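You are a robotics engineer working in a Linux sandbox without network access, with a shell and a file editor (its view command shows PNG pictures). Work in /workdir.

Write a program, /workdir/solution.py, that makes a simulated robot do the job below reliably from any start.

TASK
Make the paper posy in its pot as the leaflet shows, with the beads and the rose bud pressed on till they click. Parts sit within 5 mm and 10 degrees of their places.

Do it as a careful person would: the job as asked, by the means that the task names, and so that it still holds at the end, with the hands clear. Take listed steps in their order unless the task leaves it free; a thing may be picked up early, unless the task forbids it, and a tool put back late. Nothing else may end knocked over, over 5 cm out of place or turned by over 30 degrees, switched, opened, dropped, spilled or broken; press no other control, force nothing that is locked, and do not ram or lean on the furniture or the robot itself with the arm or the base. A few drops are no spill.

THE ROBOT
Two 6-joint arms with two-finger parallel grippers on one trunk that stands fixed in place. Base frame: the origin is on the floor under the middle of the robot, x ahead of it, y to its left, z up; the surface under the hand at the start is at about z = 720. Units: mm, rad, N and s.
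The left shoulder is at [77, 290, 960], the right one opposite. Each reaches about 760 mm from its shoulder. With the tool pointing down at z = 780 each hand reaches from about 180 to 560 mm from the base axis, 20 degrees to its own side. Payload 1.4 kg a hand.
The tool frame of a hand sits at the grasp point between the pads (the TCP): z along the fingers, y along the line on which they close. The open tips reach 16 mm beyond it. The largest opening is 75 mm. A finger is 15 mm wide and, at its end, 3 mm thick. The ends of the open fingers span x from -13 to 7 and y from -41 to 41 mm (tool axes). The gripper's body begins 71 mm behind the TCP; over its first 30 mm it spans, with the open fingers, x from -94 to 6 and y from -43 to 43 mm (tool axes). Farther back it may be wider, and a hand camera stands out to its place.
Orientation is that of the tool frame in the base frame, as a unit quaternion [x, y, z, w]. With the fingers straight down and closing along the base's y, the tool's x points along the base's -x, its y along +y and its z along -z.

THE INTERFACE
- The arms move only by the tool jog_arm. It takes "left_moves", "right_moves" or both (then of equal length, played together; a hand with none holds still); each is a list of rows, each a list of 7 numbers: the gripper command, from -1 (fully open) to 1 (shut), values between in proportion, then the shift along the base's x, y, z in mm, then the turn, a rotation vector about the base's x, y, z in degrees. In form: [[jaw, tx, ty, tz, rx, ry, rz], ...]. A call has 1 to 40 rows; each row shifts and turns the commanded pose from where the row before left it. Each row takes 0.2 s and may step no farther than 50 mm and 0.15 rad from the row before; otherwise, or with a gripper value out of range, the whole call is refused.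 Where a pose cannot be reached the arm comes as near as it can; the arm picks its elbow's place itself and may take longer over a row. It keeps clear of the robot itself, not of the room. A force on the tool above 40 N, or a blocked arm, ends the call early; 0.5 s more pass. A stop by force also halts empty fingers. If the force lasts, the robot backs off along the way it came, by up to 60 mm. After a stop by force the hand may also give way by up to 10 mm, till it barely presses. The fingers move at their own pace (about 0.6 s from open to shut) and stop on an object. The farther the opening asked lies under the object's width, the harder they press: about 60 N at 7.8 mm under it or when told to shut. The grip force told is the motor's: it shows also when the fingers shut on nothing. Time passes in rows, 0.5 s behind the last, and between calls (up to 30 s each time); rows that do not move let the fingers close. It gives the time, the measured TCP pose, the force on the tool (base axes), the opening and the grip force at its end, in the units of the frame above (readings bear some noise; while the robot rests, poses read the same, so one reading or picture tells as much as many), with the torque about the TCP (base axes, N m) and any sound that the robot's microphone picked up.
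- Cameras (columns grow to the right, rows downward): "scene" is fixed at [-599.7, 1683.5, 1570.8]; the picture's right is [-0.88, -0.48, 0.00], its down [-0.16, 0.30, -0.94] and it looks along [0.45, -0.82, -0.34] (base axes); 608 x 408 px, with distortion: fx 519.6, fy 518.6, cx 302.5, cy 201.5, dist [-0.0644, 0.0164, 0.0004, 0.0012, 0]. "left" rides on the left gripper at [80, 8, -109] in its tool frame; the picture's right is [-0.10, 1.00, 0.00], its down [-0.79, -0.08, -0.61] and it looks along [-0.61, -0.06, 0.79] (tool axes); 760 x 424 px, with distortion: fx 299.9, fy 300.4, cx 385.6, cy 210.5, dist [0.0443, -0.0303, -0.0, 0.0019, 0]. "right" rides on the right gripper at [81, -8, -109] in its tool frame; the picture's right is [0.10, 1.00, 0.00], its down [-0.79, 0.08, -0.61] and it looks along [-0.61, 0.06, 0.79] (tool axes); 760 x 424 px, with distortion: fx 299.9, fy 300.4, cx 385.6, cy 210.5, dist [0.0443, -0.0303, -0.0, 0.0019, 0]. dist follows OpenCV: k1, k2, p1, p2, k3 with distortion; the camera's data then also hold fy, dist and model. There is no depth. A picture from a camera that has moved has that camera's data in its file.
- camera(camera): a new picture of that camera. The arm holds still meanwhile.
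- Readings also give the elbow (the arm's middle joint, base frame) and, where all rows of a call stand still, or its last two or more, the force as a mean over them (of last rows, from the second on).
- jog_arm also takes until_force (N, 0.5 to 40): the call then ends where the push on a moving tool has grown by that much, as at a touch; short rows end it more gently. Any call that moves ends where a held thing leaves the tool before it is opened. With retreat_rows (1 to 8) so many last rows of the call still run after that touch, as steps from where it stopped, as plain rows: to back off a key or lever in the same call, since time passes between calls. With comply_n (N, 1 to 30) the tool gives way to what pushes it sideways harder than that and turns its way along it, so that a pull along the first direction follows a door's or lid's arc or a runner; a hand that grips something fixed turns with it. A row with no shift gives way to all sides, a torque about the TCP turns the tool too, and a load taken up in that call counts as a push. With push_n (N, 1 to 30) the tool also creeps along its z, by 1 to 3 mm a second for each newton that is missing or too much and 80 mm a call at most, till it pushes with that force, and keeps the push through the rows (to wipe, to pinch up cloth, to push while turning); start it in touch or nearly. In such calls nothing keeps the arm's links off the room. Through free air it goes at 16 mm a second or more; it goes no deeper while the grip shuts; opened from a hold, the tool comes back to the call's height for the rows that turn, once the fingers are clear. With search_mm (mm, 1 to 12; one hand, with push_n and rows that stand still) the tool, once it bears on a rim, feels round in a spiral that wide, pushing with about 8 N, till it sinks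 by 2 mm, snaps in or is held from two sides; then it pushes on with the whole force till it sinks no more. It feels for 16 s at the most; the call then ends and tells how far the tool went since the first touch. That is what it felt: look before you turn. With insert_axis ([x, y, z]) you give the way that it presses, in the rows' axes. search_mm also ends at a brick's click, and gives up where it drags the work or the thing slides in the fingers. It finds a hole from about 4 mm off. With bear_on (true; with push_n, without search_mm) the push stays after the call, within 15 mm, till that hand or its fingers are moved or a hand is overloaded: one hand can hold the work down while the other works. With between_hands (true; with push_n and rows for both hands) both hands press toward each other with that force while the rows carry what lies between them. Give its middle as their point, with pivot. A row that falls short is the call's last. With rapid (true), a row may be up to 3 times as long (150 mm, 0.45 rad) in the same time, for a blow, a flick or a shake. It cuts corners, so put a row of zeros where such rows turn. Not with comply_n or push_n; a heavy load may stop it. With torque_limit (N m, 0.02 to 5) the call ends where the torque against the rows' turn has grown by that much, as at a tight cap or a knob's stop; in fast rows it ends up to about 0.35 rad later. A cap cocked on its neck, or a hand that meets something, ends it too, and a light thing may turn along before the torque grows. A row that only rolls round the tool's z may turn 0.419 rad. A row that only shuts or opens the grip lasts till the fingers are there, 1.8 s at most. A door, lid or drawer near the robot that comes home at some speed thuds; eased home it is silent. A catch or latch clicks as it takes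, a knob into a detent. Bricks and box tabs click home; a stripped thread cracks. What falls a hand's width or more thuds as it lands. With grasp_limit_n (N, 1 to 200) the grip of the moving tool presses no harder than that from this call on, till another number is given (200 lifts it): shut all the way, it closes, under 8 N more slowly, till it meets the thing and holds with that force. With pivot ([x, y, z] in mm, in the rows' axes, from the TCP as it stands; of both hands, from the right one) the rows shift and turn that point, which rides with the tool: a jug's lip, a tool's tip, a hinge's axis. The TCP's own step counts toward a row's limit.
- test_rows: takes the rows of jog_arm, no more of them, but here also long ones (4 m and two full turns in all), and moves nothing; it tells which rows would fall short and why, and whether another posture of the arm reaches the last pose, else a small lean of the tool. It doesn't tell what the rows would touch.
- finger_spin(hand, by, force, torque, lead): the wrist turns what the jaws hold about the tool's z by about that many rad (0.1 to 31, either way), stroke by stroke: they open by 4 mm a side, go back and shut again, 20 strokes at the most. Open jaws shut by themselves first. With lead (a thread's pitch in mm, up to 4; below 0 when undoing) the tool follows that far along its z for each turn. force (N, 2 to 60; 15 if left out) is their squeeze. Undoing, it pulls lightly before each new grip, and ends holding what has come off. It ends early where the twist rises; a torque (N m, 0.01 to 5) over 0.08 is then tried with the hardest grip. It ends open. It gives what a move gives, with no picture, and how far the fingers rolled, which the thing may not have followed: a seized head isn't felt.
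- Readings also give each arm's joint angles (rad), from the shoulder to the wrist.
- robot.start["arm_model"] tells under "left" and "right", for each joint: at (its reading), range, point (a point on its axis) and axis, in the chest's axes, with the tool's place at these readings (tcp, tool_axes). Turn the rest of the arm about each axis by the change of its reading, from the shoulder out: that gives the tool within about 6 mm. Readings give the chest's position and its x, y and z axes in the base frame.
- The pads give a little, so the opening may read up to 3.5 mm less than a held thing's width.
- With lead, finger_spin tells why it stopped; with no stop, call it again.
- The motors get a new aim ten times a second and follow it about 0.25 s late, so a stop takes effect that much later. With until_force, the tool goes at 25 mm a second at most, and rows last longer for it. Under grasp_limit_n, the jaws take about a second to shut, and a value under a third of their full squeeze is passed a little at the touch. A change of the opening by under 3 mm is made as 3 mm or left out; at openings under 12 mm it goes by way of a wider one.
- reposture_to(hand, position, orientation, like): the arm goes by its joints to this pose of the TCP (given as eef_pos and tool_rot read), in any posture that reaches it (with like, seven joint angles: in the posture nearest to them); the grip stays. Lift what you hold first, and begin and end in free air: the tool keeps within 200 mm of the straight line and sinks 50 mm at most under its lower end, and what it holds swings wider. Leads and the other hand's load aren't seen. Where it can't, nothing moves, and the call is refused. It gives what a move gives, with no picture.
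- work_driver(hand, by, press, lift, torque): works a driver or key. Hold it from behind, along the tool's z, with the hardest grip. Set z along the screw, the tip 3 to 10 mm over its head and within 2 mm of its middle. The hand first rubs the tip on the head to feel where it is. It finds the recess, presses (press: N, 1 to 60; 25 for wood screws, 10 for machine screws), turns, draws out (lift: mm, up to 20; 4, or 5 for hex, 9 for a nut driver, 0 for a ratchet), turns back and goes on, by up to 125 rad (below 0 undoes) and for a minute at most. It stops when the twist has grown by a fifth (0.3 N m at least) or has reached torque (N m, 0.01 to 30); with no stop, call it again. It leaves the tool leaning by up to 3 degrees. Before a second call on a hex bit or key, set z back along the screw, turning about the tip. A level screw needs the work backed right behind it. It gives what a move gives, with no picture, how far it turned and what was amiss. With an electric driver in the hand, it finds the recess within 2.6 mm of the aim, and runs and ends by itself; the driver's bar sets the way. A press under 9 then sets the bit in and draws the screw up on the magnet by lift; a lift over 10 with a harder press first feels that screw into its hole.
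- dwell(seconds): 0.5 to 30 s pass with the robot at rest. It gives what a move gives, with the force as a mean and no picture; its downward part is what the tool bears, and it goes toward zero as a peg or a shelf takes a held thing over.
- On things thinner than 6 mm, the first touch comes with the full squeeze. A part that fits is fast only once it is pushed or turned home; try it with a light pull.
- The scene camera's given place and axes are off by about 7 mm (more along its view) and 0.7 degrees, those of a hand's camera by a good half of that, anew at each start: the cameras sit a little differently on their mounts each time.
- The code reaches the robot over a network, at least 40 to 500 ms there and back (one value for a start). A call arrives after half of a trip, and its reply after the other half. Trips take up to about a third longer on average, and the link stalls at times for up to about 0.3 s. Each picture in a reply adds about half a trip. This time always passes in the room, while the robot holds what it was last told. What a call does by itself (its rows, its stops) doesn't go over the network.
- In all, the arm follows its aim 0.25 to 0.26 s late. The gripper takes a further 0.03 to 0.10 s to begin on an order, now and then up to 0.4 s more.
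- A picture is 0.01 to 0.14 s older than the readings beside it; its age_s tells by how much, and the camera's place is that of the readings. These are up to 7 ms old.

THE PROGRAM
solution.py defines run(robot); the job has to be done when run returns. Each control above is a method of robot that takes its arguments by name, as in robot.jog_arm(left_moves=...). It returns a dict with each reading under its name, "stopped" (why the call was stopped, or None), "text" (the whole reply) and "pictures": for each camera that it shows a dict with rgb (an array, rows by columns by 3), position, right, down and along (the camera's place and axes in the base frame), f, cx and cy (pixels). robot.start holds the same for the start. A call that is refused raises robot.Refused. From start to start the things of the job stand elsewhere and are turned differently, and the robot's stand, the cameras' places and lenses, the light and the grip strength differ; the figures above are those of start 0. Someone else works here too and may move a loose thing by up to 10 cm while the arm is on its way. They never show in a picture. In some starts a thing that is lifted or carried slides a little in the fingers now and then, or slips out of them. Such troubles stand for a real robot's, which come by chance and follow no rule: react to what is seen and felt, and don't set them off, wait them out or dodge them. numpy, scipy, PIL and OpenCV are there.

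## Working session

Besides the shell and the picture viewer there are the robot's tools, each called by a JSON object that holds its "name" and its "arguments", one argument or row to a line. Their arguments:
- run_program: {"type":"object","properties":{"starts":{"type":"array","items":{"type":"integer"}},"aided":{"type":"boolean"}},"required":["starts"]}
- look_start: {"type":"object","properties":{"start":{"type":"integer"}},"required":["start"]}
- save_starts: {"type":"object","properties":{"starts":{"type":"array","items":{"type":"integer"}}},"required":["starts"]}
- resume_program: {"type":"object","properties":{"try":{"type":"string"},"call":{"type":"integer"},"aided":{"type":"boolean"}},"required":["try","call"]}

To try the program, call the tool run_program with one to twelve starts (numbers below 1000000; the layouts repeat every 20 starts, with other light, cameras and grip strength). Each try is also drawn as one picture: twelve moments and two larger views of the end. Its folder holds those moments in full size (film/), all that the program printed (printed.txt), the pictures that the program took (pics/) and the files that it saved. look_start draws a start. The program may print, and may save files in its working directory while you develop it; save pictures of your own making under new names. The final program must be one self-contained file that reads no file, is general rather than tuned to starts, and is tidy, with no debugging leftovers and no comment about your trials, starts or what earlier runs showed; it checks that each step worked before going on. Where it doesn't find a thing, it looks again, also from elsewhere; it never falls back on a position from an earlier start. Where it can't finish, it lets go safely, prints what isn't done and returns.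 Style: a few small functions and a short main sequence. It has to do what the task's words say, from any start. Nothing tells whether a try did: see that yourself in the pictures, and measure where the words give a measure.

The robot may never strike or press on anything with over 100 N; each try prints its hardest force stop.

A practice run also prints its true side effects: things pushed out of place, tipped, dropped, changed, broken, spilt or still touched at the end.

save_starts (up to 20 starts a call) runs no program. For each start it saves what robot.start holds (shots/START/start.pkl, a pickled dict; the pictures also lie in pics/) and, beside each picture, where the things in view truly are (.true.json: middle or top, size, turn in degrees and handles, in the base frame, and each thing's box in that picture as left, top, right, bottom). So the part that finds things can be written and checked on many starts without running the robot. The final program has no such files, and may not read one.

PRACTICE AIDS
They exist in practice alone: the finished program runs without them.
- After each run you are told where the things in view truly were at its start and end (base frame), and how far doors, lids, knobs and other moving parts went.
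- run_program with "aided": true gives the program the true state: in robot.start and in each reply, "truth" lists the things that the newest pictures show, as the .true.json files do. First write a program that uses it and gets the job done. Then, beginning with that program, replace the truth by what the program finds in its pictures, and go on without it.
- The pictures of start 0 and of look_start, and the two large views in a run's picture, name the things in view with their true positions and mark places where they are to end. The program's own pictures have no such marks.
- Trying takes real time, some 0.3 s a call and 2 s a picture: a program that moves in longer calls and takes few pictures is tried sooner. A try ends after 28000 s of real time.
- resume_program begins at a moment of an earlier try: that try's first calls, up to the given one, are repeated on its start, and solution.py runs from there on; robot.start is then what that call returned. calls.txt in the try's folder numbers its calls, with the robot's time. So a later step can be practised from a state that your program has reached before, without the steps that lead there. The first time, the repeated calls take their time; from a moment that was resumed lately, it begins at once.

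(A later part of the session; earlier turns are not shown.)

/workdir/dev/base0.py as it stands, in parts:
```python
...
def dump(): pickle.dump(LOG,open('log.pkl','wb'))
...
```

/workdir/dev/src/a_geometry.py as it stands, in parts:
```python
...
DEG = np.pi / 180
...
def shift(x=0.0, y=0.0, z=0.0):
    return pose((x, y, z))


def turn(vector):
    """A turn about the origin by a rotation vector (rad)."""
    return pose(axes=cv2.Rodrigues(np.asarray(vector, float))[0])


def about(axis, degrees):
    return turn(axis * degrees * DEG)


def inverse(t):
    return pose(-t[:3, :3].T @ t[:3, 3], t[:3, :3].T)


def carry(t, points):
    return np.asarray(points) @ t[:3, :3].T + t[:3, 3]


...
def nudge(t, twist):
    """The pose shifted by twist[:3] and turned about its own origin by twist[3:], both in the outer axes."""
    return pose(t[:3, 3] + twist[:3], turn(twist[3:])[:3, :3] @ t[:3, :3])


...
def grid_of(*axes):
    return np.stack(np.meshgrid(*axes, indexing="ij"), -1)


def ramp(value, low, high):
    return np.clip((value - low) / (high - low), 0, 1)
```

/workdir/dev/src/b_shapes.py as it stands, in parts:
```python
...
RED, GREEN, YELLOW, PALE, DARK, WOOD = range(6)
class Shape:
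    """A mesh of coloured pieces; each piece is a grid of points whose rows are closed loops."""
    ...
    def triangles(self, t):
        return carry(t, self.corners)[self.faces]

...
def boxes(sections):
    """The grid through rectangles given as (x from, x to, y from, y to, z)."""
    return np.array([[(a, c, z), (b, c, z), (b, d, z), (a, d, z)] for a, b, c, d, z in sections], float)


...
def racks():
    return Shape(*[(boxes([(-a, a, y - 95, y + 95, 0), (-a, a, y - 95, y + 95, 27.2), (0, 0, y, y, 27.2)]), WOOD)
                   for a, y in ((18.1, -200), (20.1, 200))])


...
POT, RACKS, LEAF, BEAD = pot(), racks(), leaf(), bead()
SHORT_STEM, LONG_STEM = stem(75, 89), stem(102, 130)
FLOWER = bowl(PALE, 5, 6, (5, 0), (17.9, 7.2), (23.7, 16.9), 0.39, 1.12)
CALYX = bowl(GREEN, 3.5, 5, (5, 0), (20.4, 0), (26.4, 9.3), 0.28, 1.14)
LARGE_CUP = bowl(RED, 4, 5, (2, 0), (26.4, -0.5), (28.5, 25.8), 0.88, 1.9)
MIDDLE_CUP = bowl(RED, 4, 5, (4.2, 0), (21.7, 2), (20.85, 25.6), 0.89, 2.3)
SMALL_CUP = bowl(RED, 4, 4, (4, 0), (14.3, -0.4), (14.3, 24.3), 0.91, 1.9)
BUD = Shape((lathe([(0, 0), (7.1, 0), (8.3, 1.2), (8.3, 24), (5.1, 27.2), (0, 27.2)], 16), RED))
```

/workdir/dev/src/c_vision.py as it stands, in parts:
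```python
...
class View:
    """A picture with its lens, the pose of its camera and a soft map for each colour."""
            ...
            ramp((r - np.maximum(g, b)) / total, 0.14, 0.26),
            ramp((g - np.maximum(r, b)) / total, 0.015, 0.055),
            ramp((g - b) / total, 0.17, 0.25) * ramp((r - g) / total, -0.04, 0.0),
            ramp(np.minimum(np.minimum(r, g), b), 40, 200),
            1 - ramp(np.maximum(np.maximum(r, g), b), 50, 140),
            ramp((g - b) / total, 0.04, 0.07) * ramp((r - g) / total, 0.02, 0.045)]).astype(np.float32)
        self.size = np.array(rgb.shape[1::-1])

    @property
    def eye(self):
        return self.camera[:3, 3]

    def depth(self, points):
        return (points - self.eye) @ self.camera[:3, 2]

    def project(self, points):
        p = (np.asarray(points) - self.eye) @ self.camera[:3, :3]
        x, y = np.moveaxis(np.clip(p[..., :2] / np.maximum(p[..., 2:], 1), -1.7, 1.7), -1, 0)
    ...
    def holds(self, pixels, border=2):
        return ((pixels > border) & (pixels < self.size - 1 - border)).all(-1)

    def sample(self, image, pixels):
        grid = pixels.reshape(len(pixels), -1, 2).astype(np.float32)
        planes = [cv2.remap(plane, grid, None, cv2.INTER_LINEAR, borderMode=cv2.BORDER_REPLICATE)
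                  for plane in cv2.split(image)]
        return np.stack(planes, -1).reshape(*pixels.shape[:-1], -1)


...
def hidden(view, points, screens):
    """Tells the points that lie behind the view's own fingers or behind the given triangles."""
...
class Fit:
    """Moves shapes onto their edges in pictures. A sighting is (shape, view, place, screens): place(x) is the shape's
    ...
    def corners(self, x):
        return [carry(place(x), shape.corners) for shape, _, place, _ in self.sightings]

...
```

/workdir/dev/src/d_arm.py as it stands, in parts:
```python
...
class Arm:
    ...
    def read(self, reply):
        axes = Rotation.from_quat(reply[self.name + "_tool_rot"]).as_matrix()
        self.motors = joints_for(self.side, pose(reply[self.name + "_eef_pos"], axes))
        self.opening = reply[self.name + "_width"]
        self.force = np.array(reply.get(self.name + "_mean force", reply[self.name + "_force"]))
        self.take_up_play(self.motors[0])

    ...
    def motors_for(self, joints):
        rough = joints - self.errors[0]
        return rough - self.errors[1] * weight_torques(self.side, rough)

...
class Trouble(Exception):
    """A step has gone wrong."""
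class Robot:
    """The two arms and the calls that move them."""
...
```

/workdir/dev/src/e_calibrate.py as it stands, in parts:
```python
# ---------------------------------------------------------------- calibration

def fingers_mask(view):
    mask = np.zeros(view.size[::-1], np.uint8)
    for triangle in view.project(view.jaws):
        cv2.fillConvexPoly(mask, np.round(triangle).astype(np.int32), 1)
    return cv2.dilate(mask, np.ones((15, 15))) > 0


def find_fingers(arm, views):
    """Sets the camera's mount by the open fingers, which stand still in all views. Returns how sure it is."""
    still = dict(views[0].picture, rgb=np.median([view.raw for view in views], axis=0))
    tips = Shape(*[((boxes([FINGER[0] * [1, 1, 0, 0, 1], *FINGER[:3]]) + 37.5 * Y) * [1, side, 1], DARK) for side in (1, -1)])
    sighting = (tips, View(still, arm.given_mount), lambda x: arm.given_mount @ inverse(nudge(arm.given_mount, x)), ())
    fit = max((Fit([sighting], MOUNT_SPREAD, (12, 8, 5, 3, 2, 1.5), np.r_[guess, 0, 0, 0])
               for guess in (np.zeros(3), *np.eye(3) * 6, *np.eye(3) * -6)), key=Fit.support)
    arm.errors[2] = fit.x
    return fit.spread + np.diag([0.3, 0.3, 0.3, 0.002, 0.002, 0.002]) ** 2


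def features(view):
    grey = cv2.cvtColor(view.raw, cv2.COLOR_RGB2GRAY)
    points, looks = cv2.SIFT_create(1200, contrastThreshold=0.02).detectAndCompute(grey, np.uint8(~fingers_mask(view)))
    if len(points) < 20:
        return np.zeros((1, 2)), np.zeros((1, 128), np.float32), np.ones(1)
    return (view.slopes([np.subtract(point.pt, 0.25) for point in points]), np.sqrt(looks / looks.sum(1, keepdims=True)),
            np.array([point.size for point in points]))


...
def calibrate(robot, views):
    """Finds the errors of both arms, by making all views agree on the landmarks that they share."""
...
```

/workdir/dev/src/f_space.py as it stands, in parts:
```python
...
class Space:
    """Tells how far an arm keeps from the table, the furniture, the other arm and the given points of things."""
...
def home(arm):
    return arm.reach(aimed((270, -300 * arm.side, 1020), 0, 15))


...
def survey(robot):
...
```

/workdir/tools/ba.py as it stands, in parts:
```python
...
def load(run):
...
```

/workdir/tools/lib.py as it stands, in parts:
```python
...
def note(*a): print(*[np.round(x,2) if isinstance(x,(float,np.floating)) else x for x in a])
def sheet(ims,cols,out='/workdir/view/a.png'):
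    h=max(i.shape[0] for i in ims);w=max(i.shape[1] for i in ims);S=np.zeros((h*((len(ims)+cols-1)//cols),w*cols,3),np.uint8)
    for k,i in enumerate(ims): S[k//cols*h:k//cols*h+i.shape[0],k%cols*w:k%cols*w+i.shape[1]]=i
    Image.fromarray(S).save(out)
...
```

{"name": "run_program", "arguments": {
  "starts": [1,3,4,6,7,8,10,13]
}}

```text
start 1: the program ran to its end; ended at 171 s after 79 calls; force stops 0; side effects: none; picture: runs/012_start1/film.png
truly, at the start (base frame, mm): posy pot middle [503.0, -161.0, 763.0], turned -106.0 degrees; paper leaf middle [489.0, -257.0, 782.0], turned 0.0 degrees; paper leaf middle [489.0, -323.0, 782.0], turned 0.0 degrees; paper leaf middle [489.0, -389.0, 782.0], turned 0.0 degrees; short stem middle [490.0, 152.0, 770.0], turned -90.0 degrees; star flower middle [582.0, -470.0, 728.0], turned 18.0 degrees; short stem middle [490.0, 102.0, 770.0], turned -90.0 degrees; star flower middle [413.0, -474.0, 728.0], turned -55.0 degrees; short stem middle [490.0, 52.0, 770.0], turned -90.0 degrees; star flower middle [322.0, -341.0, 728.0], turned 169.0 degrees; long stem middle [490.0, 2.0, 791.0], turned -90.0 degrees; rose calyx middle [311.0, -73.0, 725.0], turned 13.0 degrees; large petal cup middle [349.0, 65.0, 733.0], turned -153.0 degrees; middle petal cup middle [303.0, 167.0, 733.0], turned -138.0 degrees; small petal cup middle [430.0, -260.0, 732.0], turned 157.0 degrees; yellow bead middle [321.0, -169.0, 727.0], turned 144.0 degrees
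truly, at the end (base frame, mm): posy pot middle [503.0, -161.0, 763.0], turned -106.0 degrees; paper leaf middle [489.0, -257.0, 782.0], turned 0.0 degrees; paper leaf middle [489.0, -323.0, 782.0], turned 0.0 degrees; paper leaf middle [489.0, -389.0, 782.0], turned 0.0 degrees; short stem middle [490.0, 152.0, 770.0], turned -90.0 degrees; star flower middle [582.0, -470.0, 728.0], turned 18.0 degrees; short stem middle [490.0, 102.0, 770.0], turned -90.0 degrees; star flower middle [413.0, -474.0, 728.0], turned -55.0 degrees; short stem middle [490.0, 52.0, 770.0], turned -90.0 degrees; star flower middle [322.0, -341.0, 728.0], turned 169.0 degrees; long stem middle [490.0, 2.0, 791.0], turned -90.0 degrees; rose calyx middle [311.0, -73.0, 725.0], turned 13.0 degrees; large petal cup middle [349.0, 65.0, 733.0], turned -153.0 degrees; middle petal cup middle [303.0, 167.0, 733.0], turned -138.0 degrees; small petal cup middle [430.0, -260.0, 732.0], turned 157.0 degrees; yellow bead middle [321.0, -169.0, 727.0], turned 144.0 degrees

start 3: the program ran to its end; ended at 198 s after 79 calls; force stops 0; side effects: none; picture: runs/012_start3/film.png
truly, at the start (base frame, mm): posy pot middle [503.0, -136.0, 763.0], turned -101.0 degrees; paper leaf middle [489.0, -307.0, 782.0], turned 0.0 degrees; paper leaf middle [489.0, -373.0, 782.0], turned 0.0 degrees; paper leaf middle [489.0, -439.0, 782.0], turned 0.0 degrees; short stem middle [490.0, 102.0, 770.0], turned -90.0 degrees; star flower middle [461.0, -523.0, 728.0], turned -81.0 degrees; short stem middle [490.0, 52.0, 770.0], turned -90.0 degrees; star flower middle [319.0, -465.0, 728.0], turned -162.0 degrees; short stem middle [490.0, 2.0, 770.0], turned -90.0 degrees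; star flower middle [331.0, -340.0, 728.0], turned 175.0 degrees; long stem middle [490.0, -48.0, 791.0], turned -90.0 degrees; rose calyx middle [409.0, 77.0, 725.0], turned -33.0 degrees; large petal cup middle [425.0, -28.0, 733.0], turned 82.0 degrees; middle petal cup middle [539.0, 13.0, 733.0], turned -175.0 degrees; small petal cup middle [307.0, -115.0, 732.0], turned -109.0 degrees; yellow bead middle [362.0, -226.0, 727.0], turned 0.0 degrees
truly, at the end (base frame, mm): posy pot middle [503.0, -136.0, 763.0], turned -101.0 degrees; paper leaf middle [489.0, -307.0, 782.0], turned 0.0 degrees; paper leaf middle [489.0, -373.0, 782.0], turned 0.0 degrees; paper leaf middle [489.0, -439.0, 782.0], turned 0.0 degrees; short stem middle [490.0, 102.0, 770.0], turned -90.0 degrees; star flower middle [461.0, -523.0, 728.0], turned -81.0 degrees; short stem middle [490.0, 52.0, 770.0], turned -90.0 degrees; star flower middle [319.0, -465.0, 728.0], turned -162.0 degrees; short stem middle [490.0, 2.0, 770.0], turned -90.0 degrees; star flower middle [331.0, -340.0, 728.0], turned 175.0 degrees; long stem middle [490.0, -48.0, 791.0], turned -90.0 degrees; rose calyx middle [409.0, 77.0, 725.0], turned -33.0 degrees; large petal cup middle [425.0, -28.0, 733.0], turned 82.0 degrees; middle petal cup middle [539.0, 13.0, 733.0], turned -175.0 degrees; small petal cup middle [307.0, -115.0, 732.0], turned -109.0 degrees; yellow bead middle [362.0, -226.0, 727.0], turned 0.0 degrees

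start 4: the program ran to its end; ended at 184 s after 79 calls; force stops 0; side effects: none; picture: runs/012_start4/film.png
truly, at the start (base frame, mm): posy pot middle [552.0, -202.0, 763.0], turned 107.0 degrees; paper leaf middle [539.0, -307.0, 782.0], turned 0.0 degrees; paper leaf middle [539.0, -373.0, 782.0], turned 0.0 degrees; paper leaf middle [539.0, -439.0, 782.0], turned 0.0 degrees; short stem middle [540.0, 102.0, 770.0], turned -90.0 degrees; star flower middle [659.0, -436.0, 728.0], turned 127.0 degrees; short stem middle [540.0, 52.0, 770.0], turned -90.0 degrees; star flower middle [436.0, -284.0, 728.0], turned 44.0 degrees; short stem middle [540.0, 2.0, 770.0], turned -90.0 degrees; star flower middle [425.0, -477.0, 728.0], turned -145.0 degrees; long stem middle [540.0, -48.0, 791.0], turned -90.0 degrees; rose calyx middle [694.0, 116.0, 725.0], turned 109.0 degrees; large petal cup middle [370.0, -96.0, 733.0], turned 37.0 degrees; middle petal cup middle [446.0, 52.0, 733.0], turned -99.0 degrees; small petal cup middle [393.0, -396.0, 732.0], turned 35.0 degrees; yellow bead middle [400.0, -31.0, 727.0], turned -83.0 degrees
truly, at the end (base frame, mm): posy pot middle [552.0, -202.0, 763.0], turned 107.0 degrees; paper leaf middle [539.0, -307.0, 782.0], turned 0.0 degrees; paper leaf middle [539.0, -373.0, 782.0], turned 0.0 degrees; paper leaf middle [539.0, -439.0, 782.0], turned 0.0 degrees; short stem middle [540.0, 102.0, 770.0], turned -90.0 degrees; star flower middle [659.0, -436.0, 728.0], turned 127.0 degrees; short stem middle [540.0, 52.0, 770.0], turned -90.0 degrees; star flower middle [436.0, -284.0, 728.0], turned 44.0 degrees; short stem middle [540.0, 2.0, 770.0], turned -90.0 degrees; star flower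 middle [425.0, -477.0, 728.0], turned -145.0 degrees; long stem middle [540.0, -48.0, 791.0], turned -90.0 degrees; rose calyx middle [694.0, 116.0, 725.0], turned 109.0 degrees; large petal cup middle [370.0, -96.0, 733.0], turned 37.0 degrees; middle petal cup middle [446.0, 52.0, 733.0], turned -99.0 degrees; small petal cup middle [393.0, -396.0, 732.0], turned 35.0 degrees; yellow bead middle [400.0, -31.0, 727.0], turned -83.0 degrees

start 6: the program ran to its end; ended at 199 s after 79 calls; force stops 0; side effects: none; picture: runs/012_start6/film.png
truly, at the start (base frame, mm): posy pot middle [521.0, -175.0, 763.0], turned -84.0 degrees; paper leaf middle [489.0, -307.0, 782.0], turned 0.0 degrees; paper leaf middle [489.0, -373.0, 782.0], turned 0.0 degrees; paper leaf middle [489.0, -439.0, 782.0], turned 0.0 degrees; short stem middle [490.0, 102.0, 770.0], turned -90.0 degrees; star flower middle [386.0, -6.0, 728.0], turned 40.0 degrees; short stem middle [490.0, 52.0, 770.0], turned -90.0 degrees; star flower middle [401.0, -199.0, 728.0], turned 118.0 degrees; short stem middle [490.0, 2.0, 770.0], turned -90.0 degrees; star flower middle [430.0, -445.0, 728.0], turned 119.0 degrees; long stem middle [490.0, -48.0, 791.0], turned -90.0 degrees; rose calyx middle [380.0, 120.0, 725.0], turned -53.0 degrees; large petal cup middle [272.0, -21.0, 733.0], turned 175.0 degrees; middle petal cup middle [399.0, -101.0, 733.0], turned 74.0 degrees; small petal cup middle [335.0, -169.0, 732.0], turned -112.0 degrees; yellow bead middle [552.0, -49.0, 727.0], turned 13.0 degrees
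truly, at the end (base frame, mm): posy pot middle [521.0, -175.0, 763.0], turned -84.0 degrees; paper leaf middle [489.0, -307.0, 782.0], turned 0.0 degrees; paper leaf middle [489.0, -373.0, 782.0], turned 0.0 degrees; paper leaf middle [489.0, -439.0, 782.0], turned 0.0 degrees; short stem middle [490.0, 102.0, 770.0], turned -90.0 degrees; star flower middle [386.0, -6.0, 728.0], turned 40.0 degrees; short stem middle [490.0, 52.0, 770.0], turned -90.0 degrees; star flower middle [401.0, -199.0, 728.0], turned 118.0 degrees; short stem middle [490.0, 2.0, 770.0], turned -90.0 degrees; star flower middle [430.0, -445.0, 728.0], turned 119.0 degrees; long stem middle [490.0, -48.0, 791.0], turned -90.0 degrees; rose calyx middle [380.0, 120.0, 725.0], turned -53.0 degrees; large petal cup middle [272.0, -21.0, 733.0], turned 175.0 degrees; middle petal cup middle [399.0, -101.0, 733.0], turned 74.0 degrees; small petal cup middle [335.0, -169.0, 732.0], turned -112.0 degrees; yellow bead middle [552.0, -49.0, 727.0], turned 13.0 degrees

start 7: the program ran to its end; ended at 174 s after 79 calls; force stops 0; side effects: none; picture: runs/012_start7/film.png
truly, at the start (base frame, mm): posy pot middle [496.0, -80.0, 763.0], turned -88.0 degrees; paper leaf middle [489.0, -207.0, 782.0], turned 0.0 degrees; paper leaf middle [489.0, -273.0, 782.0], turned 0.0 degrees; paper leaf middle [489.0, -339.0, 782.0], turned 0.0 degrees; short stem middle [490.0, 202.0, 770.0], turned -90.0 degrees; star flower middle [327.0, -204.0, 728.0], turned -4.0 degrees; short stem middle [490.0, 152.0, 770.0], turned -90.0 degrees; star flower middle [353.0, -100.0, 728.0], turned 143.0 degrees; short stem middle [490.0, 102.0, 770.0], turned -90.0 degrees; star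 flower middle [356.0, -412.0, 728.0], turned 27.0 degrees; long stem middle [490.0, 52.0, 791.0], turned -90.0 degrees; rose calyx middle [372.0, 206.0, 725.0], turned 175.0 degrees; large petal cup middle [594.0, 151.0, 733.0], turned 161.0 degrees; middle petal cup middle [339.0, 103.0, 733.0], turned 114.0 degrees; small petal cup middle [397.0, 36.0, 732.0], turned -107.0 degrees; yellow bead middle [305.0, 23.0, 727.0], turned -86.0 degrees
truly, at the end (base frame, mm): posy pot middle [496.0, -80.0, 763.0], turned -88.0 degrees; paper leaf middle [489.0, -207.0, 782.0], turned 0.0 degrees; paper leaf middle [489.0, -273.0, 782.0], turned 0.0 degrees; paper leaf middle [489.0, -339.0, 782.0], turned 0.0 degrees; short stem middle [490.0, 202.0, 770.0], turned -90.0 degrees; star flower middle [327.0, -204.0, 728.0], turned -4.0 degrees; short stem middle [490.0, 152.0, 770.0], turned -90.0 degrees; star flower middle [353.0, -100.0, 728.0], turned 143.0 degrees; short stem middle [490.0, 102.0, 770.0], turned -90.0 degrees; star flower middle [356.0, -412.0, 728.0], turned 27.0 degrees; long stem middle [490.0, 52.0, 791.0], turned -90.0 degrees; rose calyx middle [372.0, 206.0, 725.0], turned 175.0 degrees; large petal cup middle [594.0, 151.0, 733.0], turned 161.0 degrees; middle petal cup middle [339.0, 103.0, 733.0], turned 114.0 degrees; small petal cup middle [397.0, 36.0, 732.0], turned -107.0 degrees; yellow bead middle [305.0, 23.0, 727.0], turned -86.0 degrees

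start 8: the program ran to its end; ended at 174 s after 79 calls; force stops 0; side effects: none; picture: runs/012_start8/film.png
truly, at the start (base frame, mm): posy pot middle [503.0, -96.0, 763.0], turned -168.0 degrees; paper leaf middle [489.0, -207.0, 782.0], turned 0.0 degrees; paper leaf middle [489.0, -273.0, 782.0], turned 0.0 degrees; paper leaf middle [489.0, -339.0, 782.0], turned 0.0 degrees; short stem middle [490.0, 202.0, 770.0], turned -90.0 degrees; star flower middle [545.0, -363.0, 728.0], turned -78.0 degrees; short stem middle [490.0, 152.0, 770.0], turned -90.0 degrees; star flower middle [353.0, -364.0, 728.0], turned -122.0 degrees; short stem middle [490.0, 102.0, 770.0], turned -90.0 degrees; star flower middle [442.0, -331.0, 728.0], turned 114.0 degrees; long stem middle [490.0, 52.0, 791.0], turned -90.0 degrees; rose calyx middle [392.0, 169.0, 725.0], turned -32.0 degrees; large petal cup middle [339.0, 58.0, 733.0], turned -177.0 degrees; middle petal cup middle [364.0, -94.0, 733.0], turned -152.0 degrees; small petal cup middle [385.0, -252.0, 732.0], turned 8.0 degrees; yellow bead middle [543.0, 86.0, 727.0], turned -94.0 degrees
truly, at the end (base frame, mm): posy pot middle [503.0, -96.0, 763.0], turned -168.0 degrees; paper leaf middle [489.0, -207.0, 782.0], turned 0.0 degrees; paper leaf middle [489.0, -273.0, 782.0], turned 0.0 degrees; paper leaf middle [489.0, -339.0, 782.0], turned 0.0 degrees; short stem middle [490.0, 202.0, 770.0], turned -90.0 degrees; star flower middle [545.0, -363.0, 728.0], turned -78.0 degrees; short stem middle [490.0, 152.0, 770.0], turned -90.0 degrees; star flower middle [353.0, -364.0, 728.0], turned -122.0 degrees; short stem middle [490.0, 102.0, 770.0], turned -90.0 degrees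; star flower middle [442.0, -331.0, 728.0], turned 114.0 degrees; long stem middle [490.0, 52.0, 791.0], turned -90.0 degrees; rose calyx middle [392.0, 169.0, 725.0], turned -32.0 degrees; large petal cup middle [339.0, 58.0, 733.0], turned -177.0 degrees; middle petal cup middle [364.0, -94.0, 733.0], turned -152.0 degrees; small petal cup middle [385.0, -252.0, 732.0], turned 8.0 degrees; yellow bead middle [543.0, 86.0, 727.0], turned -94.0 degrees

start 10: the program ran to its end; ended at 204 s after 79 calls; force stops 0; side effects: none; picture: runs/012_start10/film.png
truly, at the start (base frame, mm): posy pot middle [635.0, -415.0, 763.0], turned -105.0 degrees; paper leaf middle [489.0, -257.0, 782.0], turned 0.0 degrees; paper leaf middle [489.0, -323.0, 782.0], turned 0.0 degrees; paper leaf middle [489.0, -389.0, 782.0], turned 0.0 degrees; short stem middle [490.0, 152.0, 770.0], turned -90.0 degrees; star flower middle [468.0, -154.0, 728.0], turned -164.0 degrees; short stem middle [490.0, 102.0, 770.0], turned -90.0 degrees; star flower middle [344.0, -159.0, 728.0], turned -44.0 degrees; short stem middle [490.0, 52.0, 770.0], turned -90.0 degrees; star flower middle [307.0, -263.0, 728.0], turned 63.0 degrees; long stem middle [490.0, 2.0, 791.0], turned -90.0 degrees; rose calyx middle [312.0, -82.0, 725.0], turned -83.0 degrees; large petal cup middle [304.0, 25.0, 733.0], turned -94.0 degrees; middle petal cup middle [320.0, 100.0, 733.0], turned -171.0 degrees; small petal cup middle [544.0, -236.0, 732.0], turned -141.0 degrees; yellow bead middle [397.0, 63.0, 727.0], turned -88.0 degrees
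truly, at the end (base frame, mm): posy pot middle [635.0, -415.0, 763.0], turned -105.0 degrees; paper leaf middle [489.0, -257.0, 782.0], turned 0.0 degrees; paper leaf middle [489.0, -323.0, 782.0], turned 0.0 degrees; paper leaf middle [489.0, -389.0, 782.0], turned 0.0 degrees; short stem middle [490.0, 152.0, 770.0], turned -90.0 degrees; star flower middle [468.0, -154.0, 728.0], turned -164.0 degrees; short stem middle [490.0, 102.0, 770.0], turned -90.0 degrees; star flower middle [344.0, -159.0, 728.0], turned -44.0 degrees; short stem middle [490.0, 52.0, 770.0], turned -90.0 degrees; star flower middle [307.0, -263.0, 728.0], turned 63.0 degrees; long stem middle [490.0, 2.0, 791.0], turned -90.0 degrees; rose calyx middle [312.0, -82.0, 725.0], turned -83.0 degrees; large petal cup middle [304.0, 25.0, 733.0], turned -94.0 degrees; middle petal cup middle [320.0, 100.0, 733.0], turned -171.0 degrees; small petal cup middle [544.0, -236.0, 732.0], turned -141.0 degrees; yellow bead middle [397.0, 63.0, 727.0], turned -88.0 degrees

start 13: the program ran to its end; ended at 183 s after 79 calls; force stops 0; side effects: none; picture: runs/012_start13/film.png
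truly, at the start (base frame, mm): posy pot middle [479.0, -183.0, 763.0], turned -132.0 degrees; paper leaf middle [489.0, -307.0, 782.0], turned 0.0 degrees; paper leaf middle [489.0, -373.0, 782.0], turned 0.0 degrees; paper leaf middle [489.0, -439.0, 782.0], turned 0.0 degrees; short stem middle [490.0, 102.0, 770.0], turned -90.0 degrees; star flower middle [392.0, -453.0, 728.0], turned -35.0 degrees; short stem middle [490.0, 52.0, 770.0], turned -90.0 degrees; star flower middle [635.0, -474.0, 728.0], turned -90.0 degrees; short stem middle [490.0, 2.0, 770.0], turned -90.0 degrees; star flower middle [299.0, -460.0, 728.0], turned -146.0 degrees; long stem middle [490.0, -48.0, 791.0], turned -90.0 degrees; rose calyx middle [410.0, 80.0, 725.0], turned 23.0 degrees; large petal cup middle [348.0, -107.0, 733.0], turned 172.0 degrees; middle petal cup middle [377.0, -13.0, 733.0], turned -177.0 degrees; small petal cup middle [418.0, -343.0, 732.0], turned -60.0 degrees; yellow bead middle [282.0, 1.0, 727.0], turned -9.0 degrees
truly, at the end (base frame, mm): posy pot middle [479.0, -183.0, 763.0], turned -132.0 degrees; paper leaf middle [489.0, -307.0, 782.0], turned 0.0 degrees; paper leaf middle [489.0, -373.0, 782.0], turned 0.0 degrees; paper leaf middle [489.0, -439.0, 782.0], turned 0.0 degrees; short stem middle [490.0, 102.0, 770.0], turned -90.0 degrees; star flower middle [392.0, -453.0, 728.0], turned -35.0 degrees; short stem middle [490.0, 52.0, 770.0], turned -90.0 degrees; star flower middle [635.0, -474.0, 728.0], turned -90.0 degrees; short stem middle [490.0, 2.0, 770.0], turned -90.0 degrees; star flower middle [299.0, -460.0, 728.0], turned -146.0 degrees; long stem middle [490.0, -48.0, 791.0], turned -90.0 degrees; rose calyx middle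 [410.0, 80.0, 725.0], turned 23.0 degrees; large petal cup middle [348.0, -107.0, 733.0], turned 172.0 degrees; middle petal cup middle [377.0, -13.0, 733.0], turned -177.0 degrees; small petal cup middle [418.0, -343.0, 732.0], turned -60.0 degrees; yellow bead middle [282.0, 1.0, 727.0], turned -9.0 degrees
```

```bash
cd /workdir; cat > /tmp/t4.py <<'EOF'
import pickle,glob,numpy as np
np.set_printoptions(precision=2,suppress=True,linewidth=220)
D={}
for f in sorted(glob.glob('runs/012_*/creep.pkl')):
    A=np.array(pickle.load(open(f,'rb'))).reshape(5,5,5)
    for a in A: D.setdefault(a[0,0],[]).append(a[:,2:]-a[:,2:].mean(0))
for k in sorted(D):
    d=np.array(D[k]);print(k,'std',d.std((0,1)),'diff std',np.diff(d,axis=1).std((0,1)));print(d[:2].transpose(0,2,1).reshape(2,-1))
EOF
python /tmp/t4.py
```

```text
0.03 std [0.15 0.13 0.26] diff std [0.1  0.07 0.18]
[[ 0.14  0.09  0.04 -0.11 -0.16 -0.15 -0.08  0.    0.08  0.15 -0.43 -0.25  0.04  0.23  0.41]
 [ 0.12  0.06  0.   -0.06 -0.12 -0.15 -0.08 -0.    0.08  0.15  0.39  0.14  0.   -0.14 -0.39]]
0.06 std [0.34 0.26 0.64] diff std [0.33 0.27 0.47]
[[ 0.11  0.02 -0.38  0.22  0.03  0.16  0.01  0.26 -0.39 -0.04 -0.88 -0.25 -0.52  0.61  1.04]
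 [-0.48 -0.26 -0.04  0.28  0.5   0.31  0.15  0.   -0.15 -0.31 -0.81 -0.43 -0.04  0.45  0.83]]
0.12 std [0.55 0.6  0.57] diff std [0.58 0.51 0.57]
[[ 0.22  0.31  0.2  -0.41 -0.32 -0.87 -0.26  0.14  0.24  0.75 -0.74 -0.4   0.34  0.38  0.42]
 [-0.77 -0.8   0.16  0.62  0.79 -0.39 -0.19 -0.28  0.23  0.63 -0.6  -0.17  0.06  0.69  0.02]]
0.25 std [0.57 0.46 0.67] diff std [0.61 0.54 0.84]
[[-0.47 -0.04 -0.3  -0.06  0.87 -0.01 -0.25 -0.08  0.19  0.15  0.5   0.32  0.64 -0.74 -0.72]
 [-0.43 -0.3   0.02 -0.16  0.87 -0.26 -0.2   0.06 -0.18  0.58  0.55  0.08 -0.3  -0.98  0.65]]
0.5 std [0.7  0.52 0.7 ] diff std [0.72 0.52 0.88]
[[-0.03 -0.31  0.22 -0.05  0.17 -0.33 -0.37 -0.1   0.27  0.53  0.71  0.76 -0.28 -0.02 -1.17]
 [ 0.49  0.13  0.08 -0.17 -0.53  0.51  0.04 -0.34 -0.12 -0.09 -0.23 -0.59 -0.44  1.11  0.15]]
```

```bash
cd /workdir
cat >> tools/lib.py <<'EOF'
class _L: pass
def trace(*a): pass
def load_survey(s,fresh=False):
    d=pickle.load(open(sorted(glob.glob(f'/workdir/runs/*_start{s}/survey.pkl'))[0],'rb'))
    link=_L();link.start=d['start'];robot=Robot(link);views=[]
    for p in d['views']:
        v=View(p['picture'],p['camera'],p['jaws']);v.arm,v.posture,v.tool,v.picture=getattr(robot,p['arm']),p['posture'],p['tool'],p['picture'];views.append(v)
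    f=f'/workdir/data/sv{s}.pkl'
    if fresh or not os.path.exists(f):
        pts=calibrate(robot,views);pickle.dump(([a.errors for a in robot.arms],[(v.camera,v.tool,v.jaws) for v in views],pts),open(f,'wb'))
    e,c,robot.points=pickle.load(open(f,'rb'))
    for a,x in zip(robot.arms,e): a.errors=x;a.motors=a.motors_for(home(a))
    for v,x in zip(views,c): v.camera,v.tool,v.jaws=x
    return robot,views
def truth(s):
    import json
    th={}
    for c in ['scene','left','right']:
        for t in json.load(open(f'/workdir/shots/{s%20}/pics/000_{c}.true.json'))['things']: th[(t['name'],tuple(t['centre']))]=t
    return list(th.values())
SV=[0,1,2,3,4,5,6,7,8,9,10,13]
EOF
cat > /tmp/t5.py <<'EOF'
exec(open('/workdir/tools/lib.py').read())
for s in map(int,sys.argv[1:]):
    t=time.time();robot,views=load_survey(s);print(s,round(time.time()-t,1),[a.errors[0]/DEG for a in robot.arms],robot.left.errors[3][:3],flush=True)
EOF
export OMP_NUM_THREADS=1 OPENBLAS_NUM_THREADS=1; python /tmp/t5.py 0 1 2 3 4 5 > /tmp/o1 2>&1 & python /tmp/t5.py 6 7 8 9 10 13 > /tmp/o2 2>&1; wait; cat /tmp/o1 /tmp/o2
cat > /tmp/t6.py <<'EOF'
exec(open('/workdir/tools/lib.py').read())
ims=[]
for s in SV:
    robot,views=load_survey(s);ims.append(cv2.resize(views[[6,7,17][s%3]].raw[::-1,::-1],None,fx=.6,fy=.6,interpolation=cv2.INTER_AREA))
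sheet(ims,3)
EOF
python /tmp/t6.py
```

```text
calibrated 547 2356 0.22 [0.03 0.02 0.02 0.01 0.02 0.02]
0 14.0 [array([ 0.68,  0.37,  0.22, -0.55,  0.6 ,  1.26]), array([-0.43,  0.11, -0.11,  2.02,  0.38,  1.16])] [ 3.83  1.21 -4.44]
calibrated 666 2968 0.23 [0.04 0.01 0.02 0.02 0.02 0.02]
1 15.0 [array([-1.13,  1.04,  0.04,  2.93, -1.12,  4.16]), array([ 0.35,  0.26,  0.01, -0.42, -1.44, -3.8 ])] [-5.1   3.98  2.26]
calibrated 449 1889 0.23 [0.04 0.02 0.01 0.01 0.02 0.02]
2 10.3 [array([-0.72,  0.66, -0.22,  3.52, -0.08, -1.36]), array([ 0.28,  0.05,  0.14,  0.98, -0.59,  0.14])] [-3.42  1.02  0.69]
calibrated 534 2343 0.22 [0.02 0.02 0.02 0.02 0.03 0.01]
3 10.8 [array([-0.24,  0.4 , -0.36,  0.94, -0.18,  1.14]), array([ 0.1 ,  0.36, -0.24,  0.07, -0.18, -1.25])] [-1.16  1.25  0.77]
calibrated 494 2103 0.21 [0.03 0.02 0.01 0.01 0.02 0.02]
4 11.6 [array([ 0.85,  0.71, -0.23,  0.91,  1.36, -0.7 ]), array([-0.21,  1.12,  0.13,  2.67,  1.04,  0.18])] [ 3.64 -1.69  0.9 ]
calibrated 520 2309 0.23 [0.03 0.01 0.01 0.01 0.02 0.02]
5 15.3 [array([-0.59,  0.75, -0.04,  0.38, -2.66, -3.45]), array([-0.32,  1.2 ,  0.23,  0.23, -0.86,  1.01])] [-0.92  3.7   5.07]
calibrated 498 2036 0.22 [0.02 0.02 0.02 0.01 0.02 0.02]
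6 10.8 [array([ 0.2 ,  0.48,  0.4 ,  0.3 , -0.79, -1.34]), array([0.14, 0.9 , 0.34, 1.29, 1.4 , 1.97])] [ 0.22  1.45 -0.76]
calibrated 559 2523 0.24 [0.03 0.02 0.02 0.02 0.02 0.02]
7 12.3 [array([ 0.91,  0.13,  0.45, -5.72, -1.61, -3.05]), array([-0.88,  0.13,  0.21, -0.52,  2.08, -1.23])] [ 6.16 -3.7  -1.83]
calibrated 713 3281 0.24 [0.03 0.01 0.02 0.02 0.02 0.02]
8 11.2 [array([-0.66,  0.07, -0.16, -1.63,  0.18, -1.87]), array([-0.32,  0.66, -0.31, -3.63, -2.68,  4.09])] [-1.15  3.12  1.26]
calibrated 520 2265 0.24 [0.02 0.02 0.02 0.01 0.02 0.02]
9 14.1 [array([-0.73,  0.84, -0.17,  2.06,  1.61,  1.33]), array([ 0.63,  1.42, -0.68, -1.14, -0.84,  1.1 ])] [-4.7   0.65  1.47]
calibrated 593 2563 0.23 [0.04 0.02 0.02 0.02 0.04 0.02]
10 13.8 [array([-1.89,  0.16,  0.68,  6.21, -0.5 ,  2.66]), array([ 1.62,  0.04,  0.24, -1.84, -1.57,  0.86])] [-12.07   9.46   1.24]
calibrated 567 2489 0.23 [0.02 0.01 0.01 0.01 0.02 0.02]
13 13.5 [array([-0.64,  0.42,  0.25, -0.59,  0.73, -0.23]), array([ 1.09,  0.55, -0.4 , -3.31,  1.41,  1.19])] [-5.94 -0.36  0.21]
```

View /workdir/view/a.png

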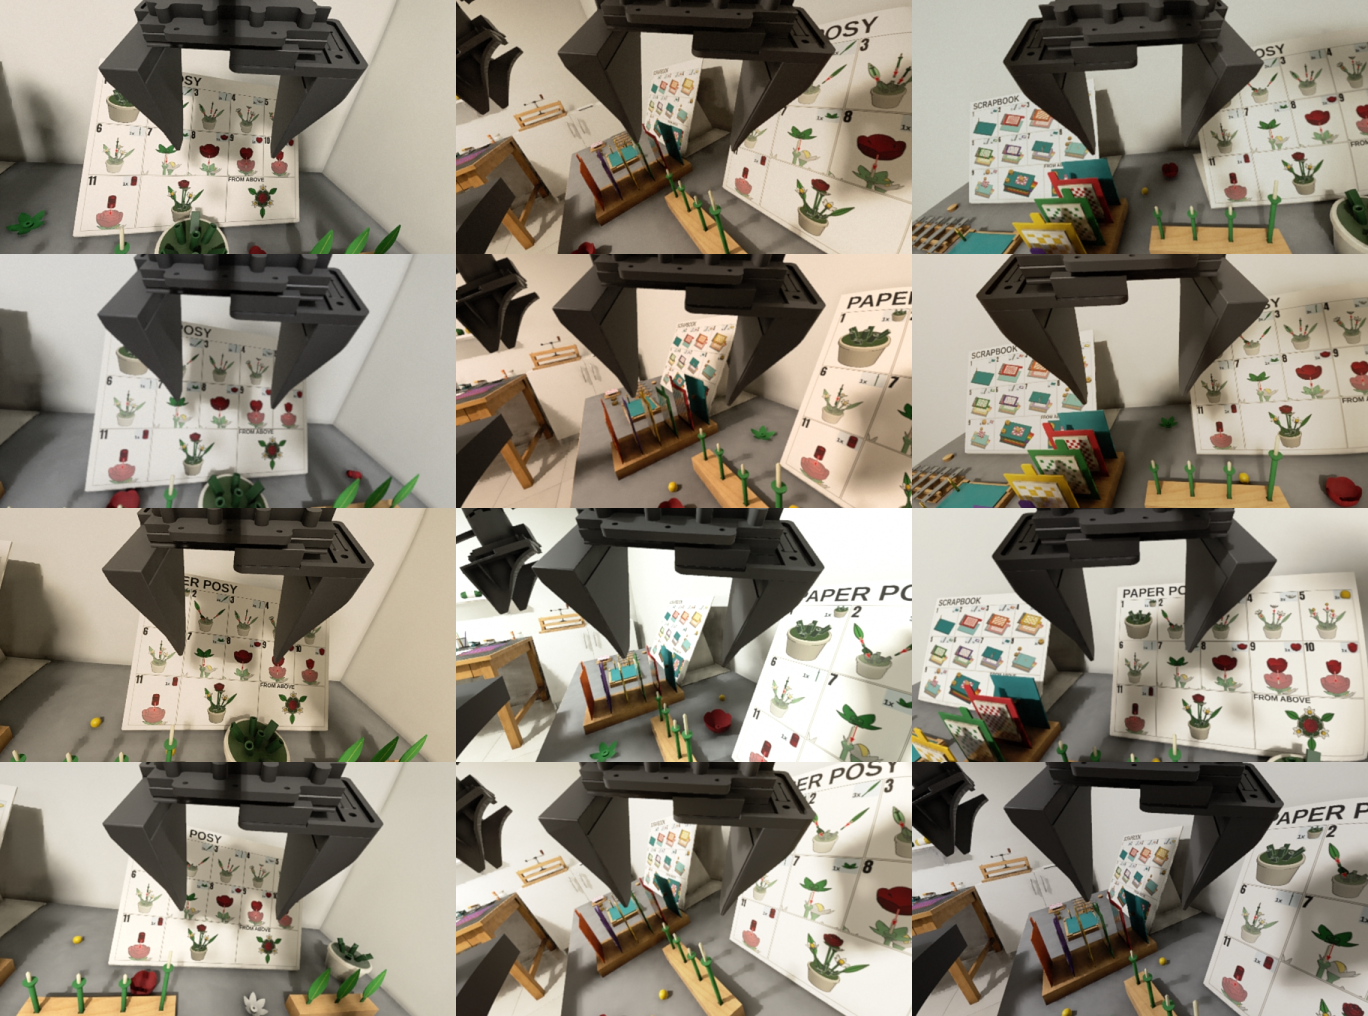

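```bash
cd /workdir && cat > dev/src/g_find.py <<'EOF'


# ---------------------------------------------------------------- finding the things

class Thing:
    """A part or fixture. Loose parts have a colour to find them by, and lie as rest tells, in one of so many turns."""

    def __init__(self, name, shape, place=None, colour=None, turns=(0,), rest=np.eye(4)):
        self.name, self.shape, self.pose, self.colour, self.turns, self.rest = name, shape, place, colour, turns, rest
        low, high = shape.corners.min(0), shape.corners.max(0)
        self.middle = np.array([0, 0, (low[2] + high[2]) / 2])
        self.radius = np.linalg.norm(shape.corners - self.middle, axis=1).max()

    @property
    def centre(self):
        return carry(self.pose, self.middle)


def level_map(views, colour, frame, xs, ys):
    """How much of a colour the views see at each point of a grid in the frame's plane."""
    points = carry(frame, grid_of(xs, ys, [0.0])[:, :, 0])
    total, weight = 0, 0.3
    for view in views:
        pixels = view.project(points)
        value, free = np.moveaxis(view.sample(np.dstack([view.stain(colour), view.free]), pixels), -1, 0)
        seen = free * view.holds(pixels) * (view.depth(points) > 60) * 300 / np.linalg.norm(points - view.eye, axis=2)
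        total, weight = total + value * seen, weight + seen
    return total / weight


def peaks(scores, apart, count):
    tops = np.argwhere((scores == cv2.dilate(scores, np.ones((apart, apart)))) & (scores > 0.05))
    return tops[np.argsort(-scores[tuple(tops.T)])][:count]


def best_views(views, point, count, screens_for=lambda view: ()):
    """The nearest views that show the point."""
    around = point + np.r_[np.eye(3), -np.eye(2, 3)] * 8
    near = sorted(views, key=lambda view: np.linalg.norm(view.eye - point))
    shown = (view for view in near if view.depth(point) > 50 and view.holds(view.project(point), 12)
             and hidden(view, around, screens_for(view)).mean() < 0.5)
    return list(itertools.islice(shown, count))


LEAF_PLACES = [shift(0, y, 6) for y in (-134, -200, -266)]
STEM_PLACES = [shift(0, y, 6) for y in (175, 225, 275, 125)]
RACKED = [(LEAF, t) for t in LEAF_PLACES] + list(zip([SHORT_STEM] * 3 + [LONG_STEM], STEM_PLACES))


def find_bench(views):
    """The pose of the bench, by the row of leaves and stems and by their racks."""
    xs, ys = np.arange(330, 700, 3.0), np.arange(-650, 480, 3.0)
    green = cv2.GaussianBlur(level_map(views, GREEN, shift(z=TABLE + 62), xs, ys), (0, 0), 1)
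    guesses = grid_of(np.arange(400, 630, 3.0), np.arange(-300, 100, 3.0), np.arange(-10, 10.1, 1) * DEG).reshape(-1, 3)
    scores = 0
    for _, t in RACKED:
        x, y = guesses[:, 0] - t[1, 3] * np.sin(guesses[:, 2]), guesses[:, 1] + t[1, 3] * np.cos(guesses[:, 2])
        scores = scores + np.sqrt(green[np.int32((x - xs[0]) / 3 + 0.5), np.int32((y - ys[0]) / 3 + 0.5)])
    x, y, yaw = guesses[scores.argmax()]
    rough = shift(x, y, TABLE) @ turn(Z * yaw)
    sightings = [(shape, view, lambda x, t=t: nudge(rough, x) @ t, ()) for shape, t in RACKED
                 for view in best_views(views, carry(rough @ t, 60 * Z), 4)]
    sigma = np.repeat([15, 1.5 * DEG], 3)
    fit = max((Fit(sightings, sigma, (9, 5, 3), [0, 0, z, 0, 0, 0]) for z in (-14, 0, 14)), key=Fit.support)
    sightings += [(RACKS, view, lambda x: nudge(rough, x), ()) for view in views]
    fit = Fit(sightings, sigma, (3, 2, 1.5), fit.x)
    note("bench", nudge(rough, fit.x)[:3, 3], fit.x[3:] / DEG, fit.support())
    if fit.support() < 0.2:
        raise Trouble("the racks weren't found")
    return nudge(rough, fit.x)


class Scene:
    """The bench and all things on it."""

    def __init__(self, robot, views):
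        self.robot, self.bench = robot, find_bench(views)
        self.racks = Thing("racks", RACKS, self.bench)
        self.leaves = [Thing("leaf", LEAF, self.bench @ t) for t in LEAF_PLACES]
        *self.stems, self.long_stem = [Thing("stem", shape, self.bench @ t) for shape, t in RACKED[3:]]
        self.pot = Thing("pot", POT, colour=GREEN, turns=range(0, 120, 15))
        self.flowers = [Thing("star flower", FLOWER, colour=PALE, turns=(0, 20, 40)) for _ in range(3)]
        self.beads = [Thing("bead", BEAD, colour=YELLOW) for _ in range(3)]
        self.calyx = Thing("calyx", CALYX, colour=GREEN, turns=(0, 24, 48))
        self.cups = [Thing("large cup", LARGE_CUP, colour=RED, turns=(0, 36)),
                     Thing("middle cup", MIDDLE_CUP, colour=RED, turns=(0, 36)),
                     Thing("small cup", SMALL_CUP, colour=RED, turns=(0, 45))]
        self.bud = Thing("bud", BUD, colour=RED, turns=(0, 45, 90, 135), rest=shift(-13.6, 0, 8.3) @ about(Y, 90))
        self.loose = [self.pot, *self.cups, self.bud, self.calyx, *self.flowers, *self.beads]
        self.things = [self.racks, *self.leaves, *self.stems, self.long_stem, *self.loose]

    def placed(self, without=()):
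        return [thing for thing in self.things if thing.pose is not None and thing not in without]

    def space(self, arm, without=(), alone=False):
        points = np.concatenate([carry(thing.pose, thing.shape.skin) for thing in self.placed(without)])
        return Space(self.bench, points, None if alone else self.robot.other(arm))

    def screens(self, view, point, radius, without=()):
        """The triangles of the things that may stand between a view and a ball round the point."""
        line, found = point - view.eye, [LEAFLET.triangles(self.bench)]
        for thing in self.placed(without):
            nearest = view.eye + line * np.clip((thing.centre - view.eye) @ line / (line @ line), 0, 1)
            if np.linalg.norm(thing.centre - nearest) < thing.radius + radius:
                found.append(thing.shape.triangles(thing.pose))
        return found

    def fit_lying(self, thing, views, spot):
        """The pose and support of the thing if it lies about this spot (x, y) of the bench."""
        def place(x):
            return self.bench @ shift(*(spot + x[:2]), x[2]) @ turn(Z * x[3]) @ thing.rest

        def screens(view):
            return self.screens(view, centre, thing.radius, [thing])

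        centre = carry(place(np.zeros(4)), thing.middle)
        sightings = [(thing.shape, view, place, screens(view)) for view in best_views(views, centre, 6, screens)]
        if not sightings:
            return None, 0.0
        sigma = [8, 8, 0.5, 3]
        fit = max((Fit(sightings[:3], sigma, (7, 4, 2), [0, 0, 0, angle * DEG]) for angle in thing.turns), key=Fit.support)
        fit = Fit(sightings, sigma, (3, 1.5), fit.x)
        return place(fit.x), fit.support()

    def spots(self, thing, views, count):
        """Where on the bench the views show the thing's colour, apart from the things that are known."""
        xs, ys = np.arange(-250, 300, 3.0), np.arange(-420, 360, 3.0)
        height = 62 if thing is self.pot else carry(thing.rest, thing.middle)[2]
        scores = level_map(views, thing.colour, self.bench @ shift(z=height), xs, ys)
        scores = cv2.GaussianBlur(scores, (0, 0), thing.radius / 8)
        places = grid_of(xs, ys)
        scores[(places[..., 0] > 100) & (places[..., 1] > -195) & (places[..., 1] < 228)] = 0
        for other in self.placed([thing, self.racks]):
            foot = carry(inverse(self.bench), other.centre)[:2]
            scores[np.linalg.norm(places - foot, axis=2) < (58 if other is self.pot else 0.7 * min(other.radius, 30))] = 0
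        return places[tuple(peaks(scores, 9, count).T)]

    def find(self, thing, views, count=4):
        """Looks for a loose thing anywhere on the table, and tells whether it was found."""
        fits = [self.fit_lying(thing, views, spot) for spot in self.spots(thing, views, count)]
        note(thing.name, [(None if p is None else np.round(p[:2, 3]), round(float(s), 2)) for p, s in fits])
        place, support = max(fits, key=lambda fit: fit[1], default=(None, 0))
        thing.pose = place if support > SURE else None
        return thing.pose is not None


TABLE, SURE = 720, 0.3
LEAFLET = Shape((boxes([(103, 106, -200, 233, 0), (252, 255, -200, 233, 265)]), PALE))
EOF
python - <<'EOF'
s=open('/workdir/dev/src/c_vision.py').read()
s=s.replace('''    @property
    def eye(self):''','''    def stain(self, colour):
        """The map of a colour; for the pale one, only patches that are lighter than what lies round them."""
        if colour != PALE:
            return self.maps[..., colour]
        light = np.log(cv2.GaussianBlur(self.rgb.min(2), (0, 0), 1) + 8)
        return ramp(cv2.morphologyEx(light, cv2.MORPH_TOPHAT, np.ones((61, 61), np.uint8)), 0.2, 0.6)

    @property
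    def free(self):
        """Ones where the view's own gripper doesn't stand in the picture."""
        mask = np.ones(self.size[::-1], np.uint8)
        for triangle in self.project(self.jaws):
            cv2.fillConvexPoly(mask, np.round(triangle).astype(np.int32), 0)
        return cv2.erode(mask, np.ones((15, 15)))

    @property
    def eye(self):''')
open('/workdir/dev/src/c_vision.py','w').write(s)
s=open('/workdir/dev/src/e_calibrate.py').read()
a=s.index("def fingers_mask");b=s.index("def find_fingers")
s=s[:a]+s[b:]
s=s.replace("np.uint8(~fingers_mask(view))","view.free")
s=s.replace("# ---------------------------------------------------------------- calibration","\n\n# ---------------------------------------------------------------- calibration",1) if not s.startswith("\n") else s
open('/workdir/dev/src/e_calibrate.py','w').write(s)
EOF
cat > /tmp/t7.py <<'EOF'
exec(open('/workdir/tools/lib.py').read())
for s in map(int,sys.argv[1:]):
    robot,views=load_survey(s);t=time.time();print('--- start',s)
    sc=Scene(robot,views);print(round(time.time()-t,1))
    for th in sc.loose: sc.find(th,views)
    print(round(time.time()-t,1))
    pickle.dump((sc.bench,[th.pose for th in sc.things]),open(f'/workdir/data/scene{s}.pkl','wb'))
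EOF
export OMP_NUM_THREADS=1 OPENBLAS_NUM_THREADS=1; python /tmp/t7.py 0 > /tmp/o1 2>&1 & python /tmp/t7.py 5 > /tmp/o2 2>&1; wait; cat /tmp/o1 /tmp/o2 | sed 's/array//g'
```

```text
--- start 0
bench [ 486.44 -119.03  713.05] [-0.24  0.5   0.36] 0.36
1.7
pot [(([515., -73.]), 0.48), (None, 0.0), (([ 505., -388.]), 0.04), (([ 501., -371.]), 0.04)]
large cup [(([361., -83.]), 0.68), (([347., 140.]), 0.13), (([ 530., -179.]), 0.07), (([ 433., -400.]), 0.1)]
middle cup [(([340., 137.]), 0.65), (([372., -92.]), 0.06), (([375., -75.]), 0.04), (([356., -75.]), 0.11)]
small cup [(([376., -86.]), 0.1), (([373., -76.]), 0.13), (([349., 145.]), 0.08), (([ 423., -405.]), 0.24)]
bud [(([367., -95.]), 0.02), (([ 439., -411.]), 0.84), (([333., 146.]), 0.08), (([ 535., -191.]), 0.35)]
calyx [(([609., 184.]), 0.62), (([581., -78.]), 0.06), (([ 539., -412.]), 0.07), (([ 540., -339.]), 0.05)]
star flower [(([601., 218.]), 0.03), (([541., 189.]), 0.01), (([ 476., -461.]), 0.5), (None, 0.0)]
star flower [(([601., 218.]), 0.03), (([541., 189.]), 0.01), (None, 0.0), (([ 591., -312.]), 0.04)]
star flower [(([601., 218.]), 0.03), (([541., 189.]), 0.01), (None, 0.0), (([ 591., -312.]), 0.04)]
bead [(([ 379., -195.]), 0.88), (([434., -77.]), 0.84), (([ 332., -173.]), 0.85), (([538., 238.]), 0.02)]
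bead [(([434., -77.]), 0.84), (([ 332., -173.]), 0.85), (([ 378., -195.]), 0.09), (([538., 238.]), 0.02)]
bead [(([434., -77.]), 0.84), (([ 378., -195.]), 0.09), (([ 335., -167.]), 0.02), (([538., 238.]), 0.02)]
12.3
--- start 5
bench [ 533.83 -169.84  712.15] [ 0.11  0.65 -0.03] 0.32
1.7
pot [(([ 419., -339.]), 0.48), (None, 0.0), (([ 549., -438.]), 0.04), (([ 545., -325.]), 0.04)]
large cup [(([402., 110.]), 0.64), (([ 558., -148.]), 0.15), (([ 671., -482.]), 0.11), (([ 443., -442.]), 0.07)]
middle cup [(([ 552., -148.]), 0.69), (([413., 113.]), 0.08), (([ 668., -482.]), 0.22), (([401., 123.]), 0.07)]
small cup [(([414., 119.]), 0.14), (([ 559., -151.]), 0.19), (([ 664., -486.]), 0.76), (([395., 126.]), 0.1)]
bud [(([423., 101.]), 0.01), (([ 552., -149.]), 0.02), (None, 0.0), (None, 0.0)]
calyx [(([740., 102.]), 0.57), (([ 588., -468.]), 0.02), (([ 605., -407.]), 0.02), (None, 0.0)]
star flower [(([460., 151.]), 0.01), (None, 0.0), (None, 0.0), (([ 821., -378.]), 0.12)]
star flower [(([460., 151.]), 0.01), (None, 0.0), (None, 0.0), (([ 821., -378.]), 0.12)]
star flower [(([460., 151.]), 0.01), (None, 0.0), (None, 0.0), (([ 821., -378.]), 0.12)]
bead [(([518., -97.]), 0.79), (([470., 116.]), 0.81), (([582., -29.]), 0.71), (([543., 190.]), 0.06)]
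bead [(([518., -97.]), 0.79), (([582., -29.]), 0.71), (([463., 114.]), 0.04), (([543., 190.]), 0.06)]
bead [(([582., -29.]), 0.71), (([518., -97.]), 0.23), (([463., 114.]), 0.04), (([543., 190.]), 0.06)]
10.7
```

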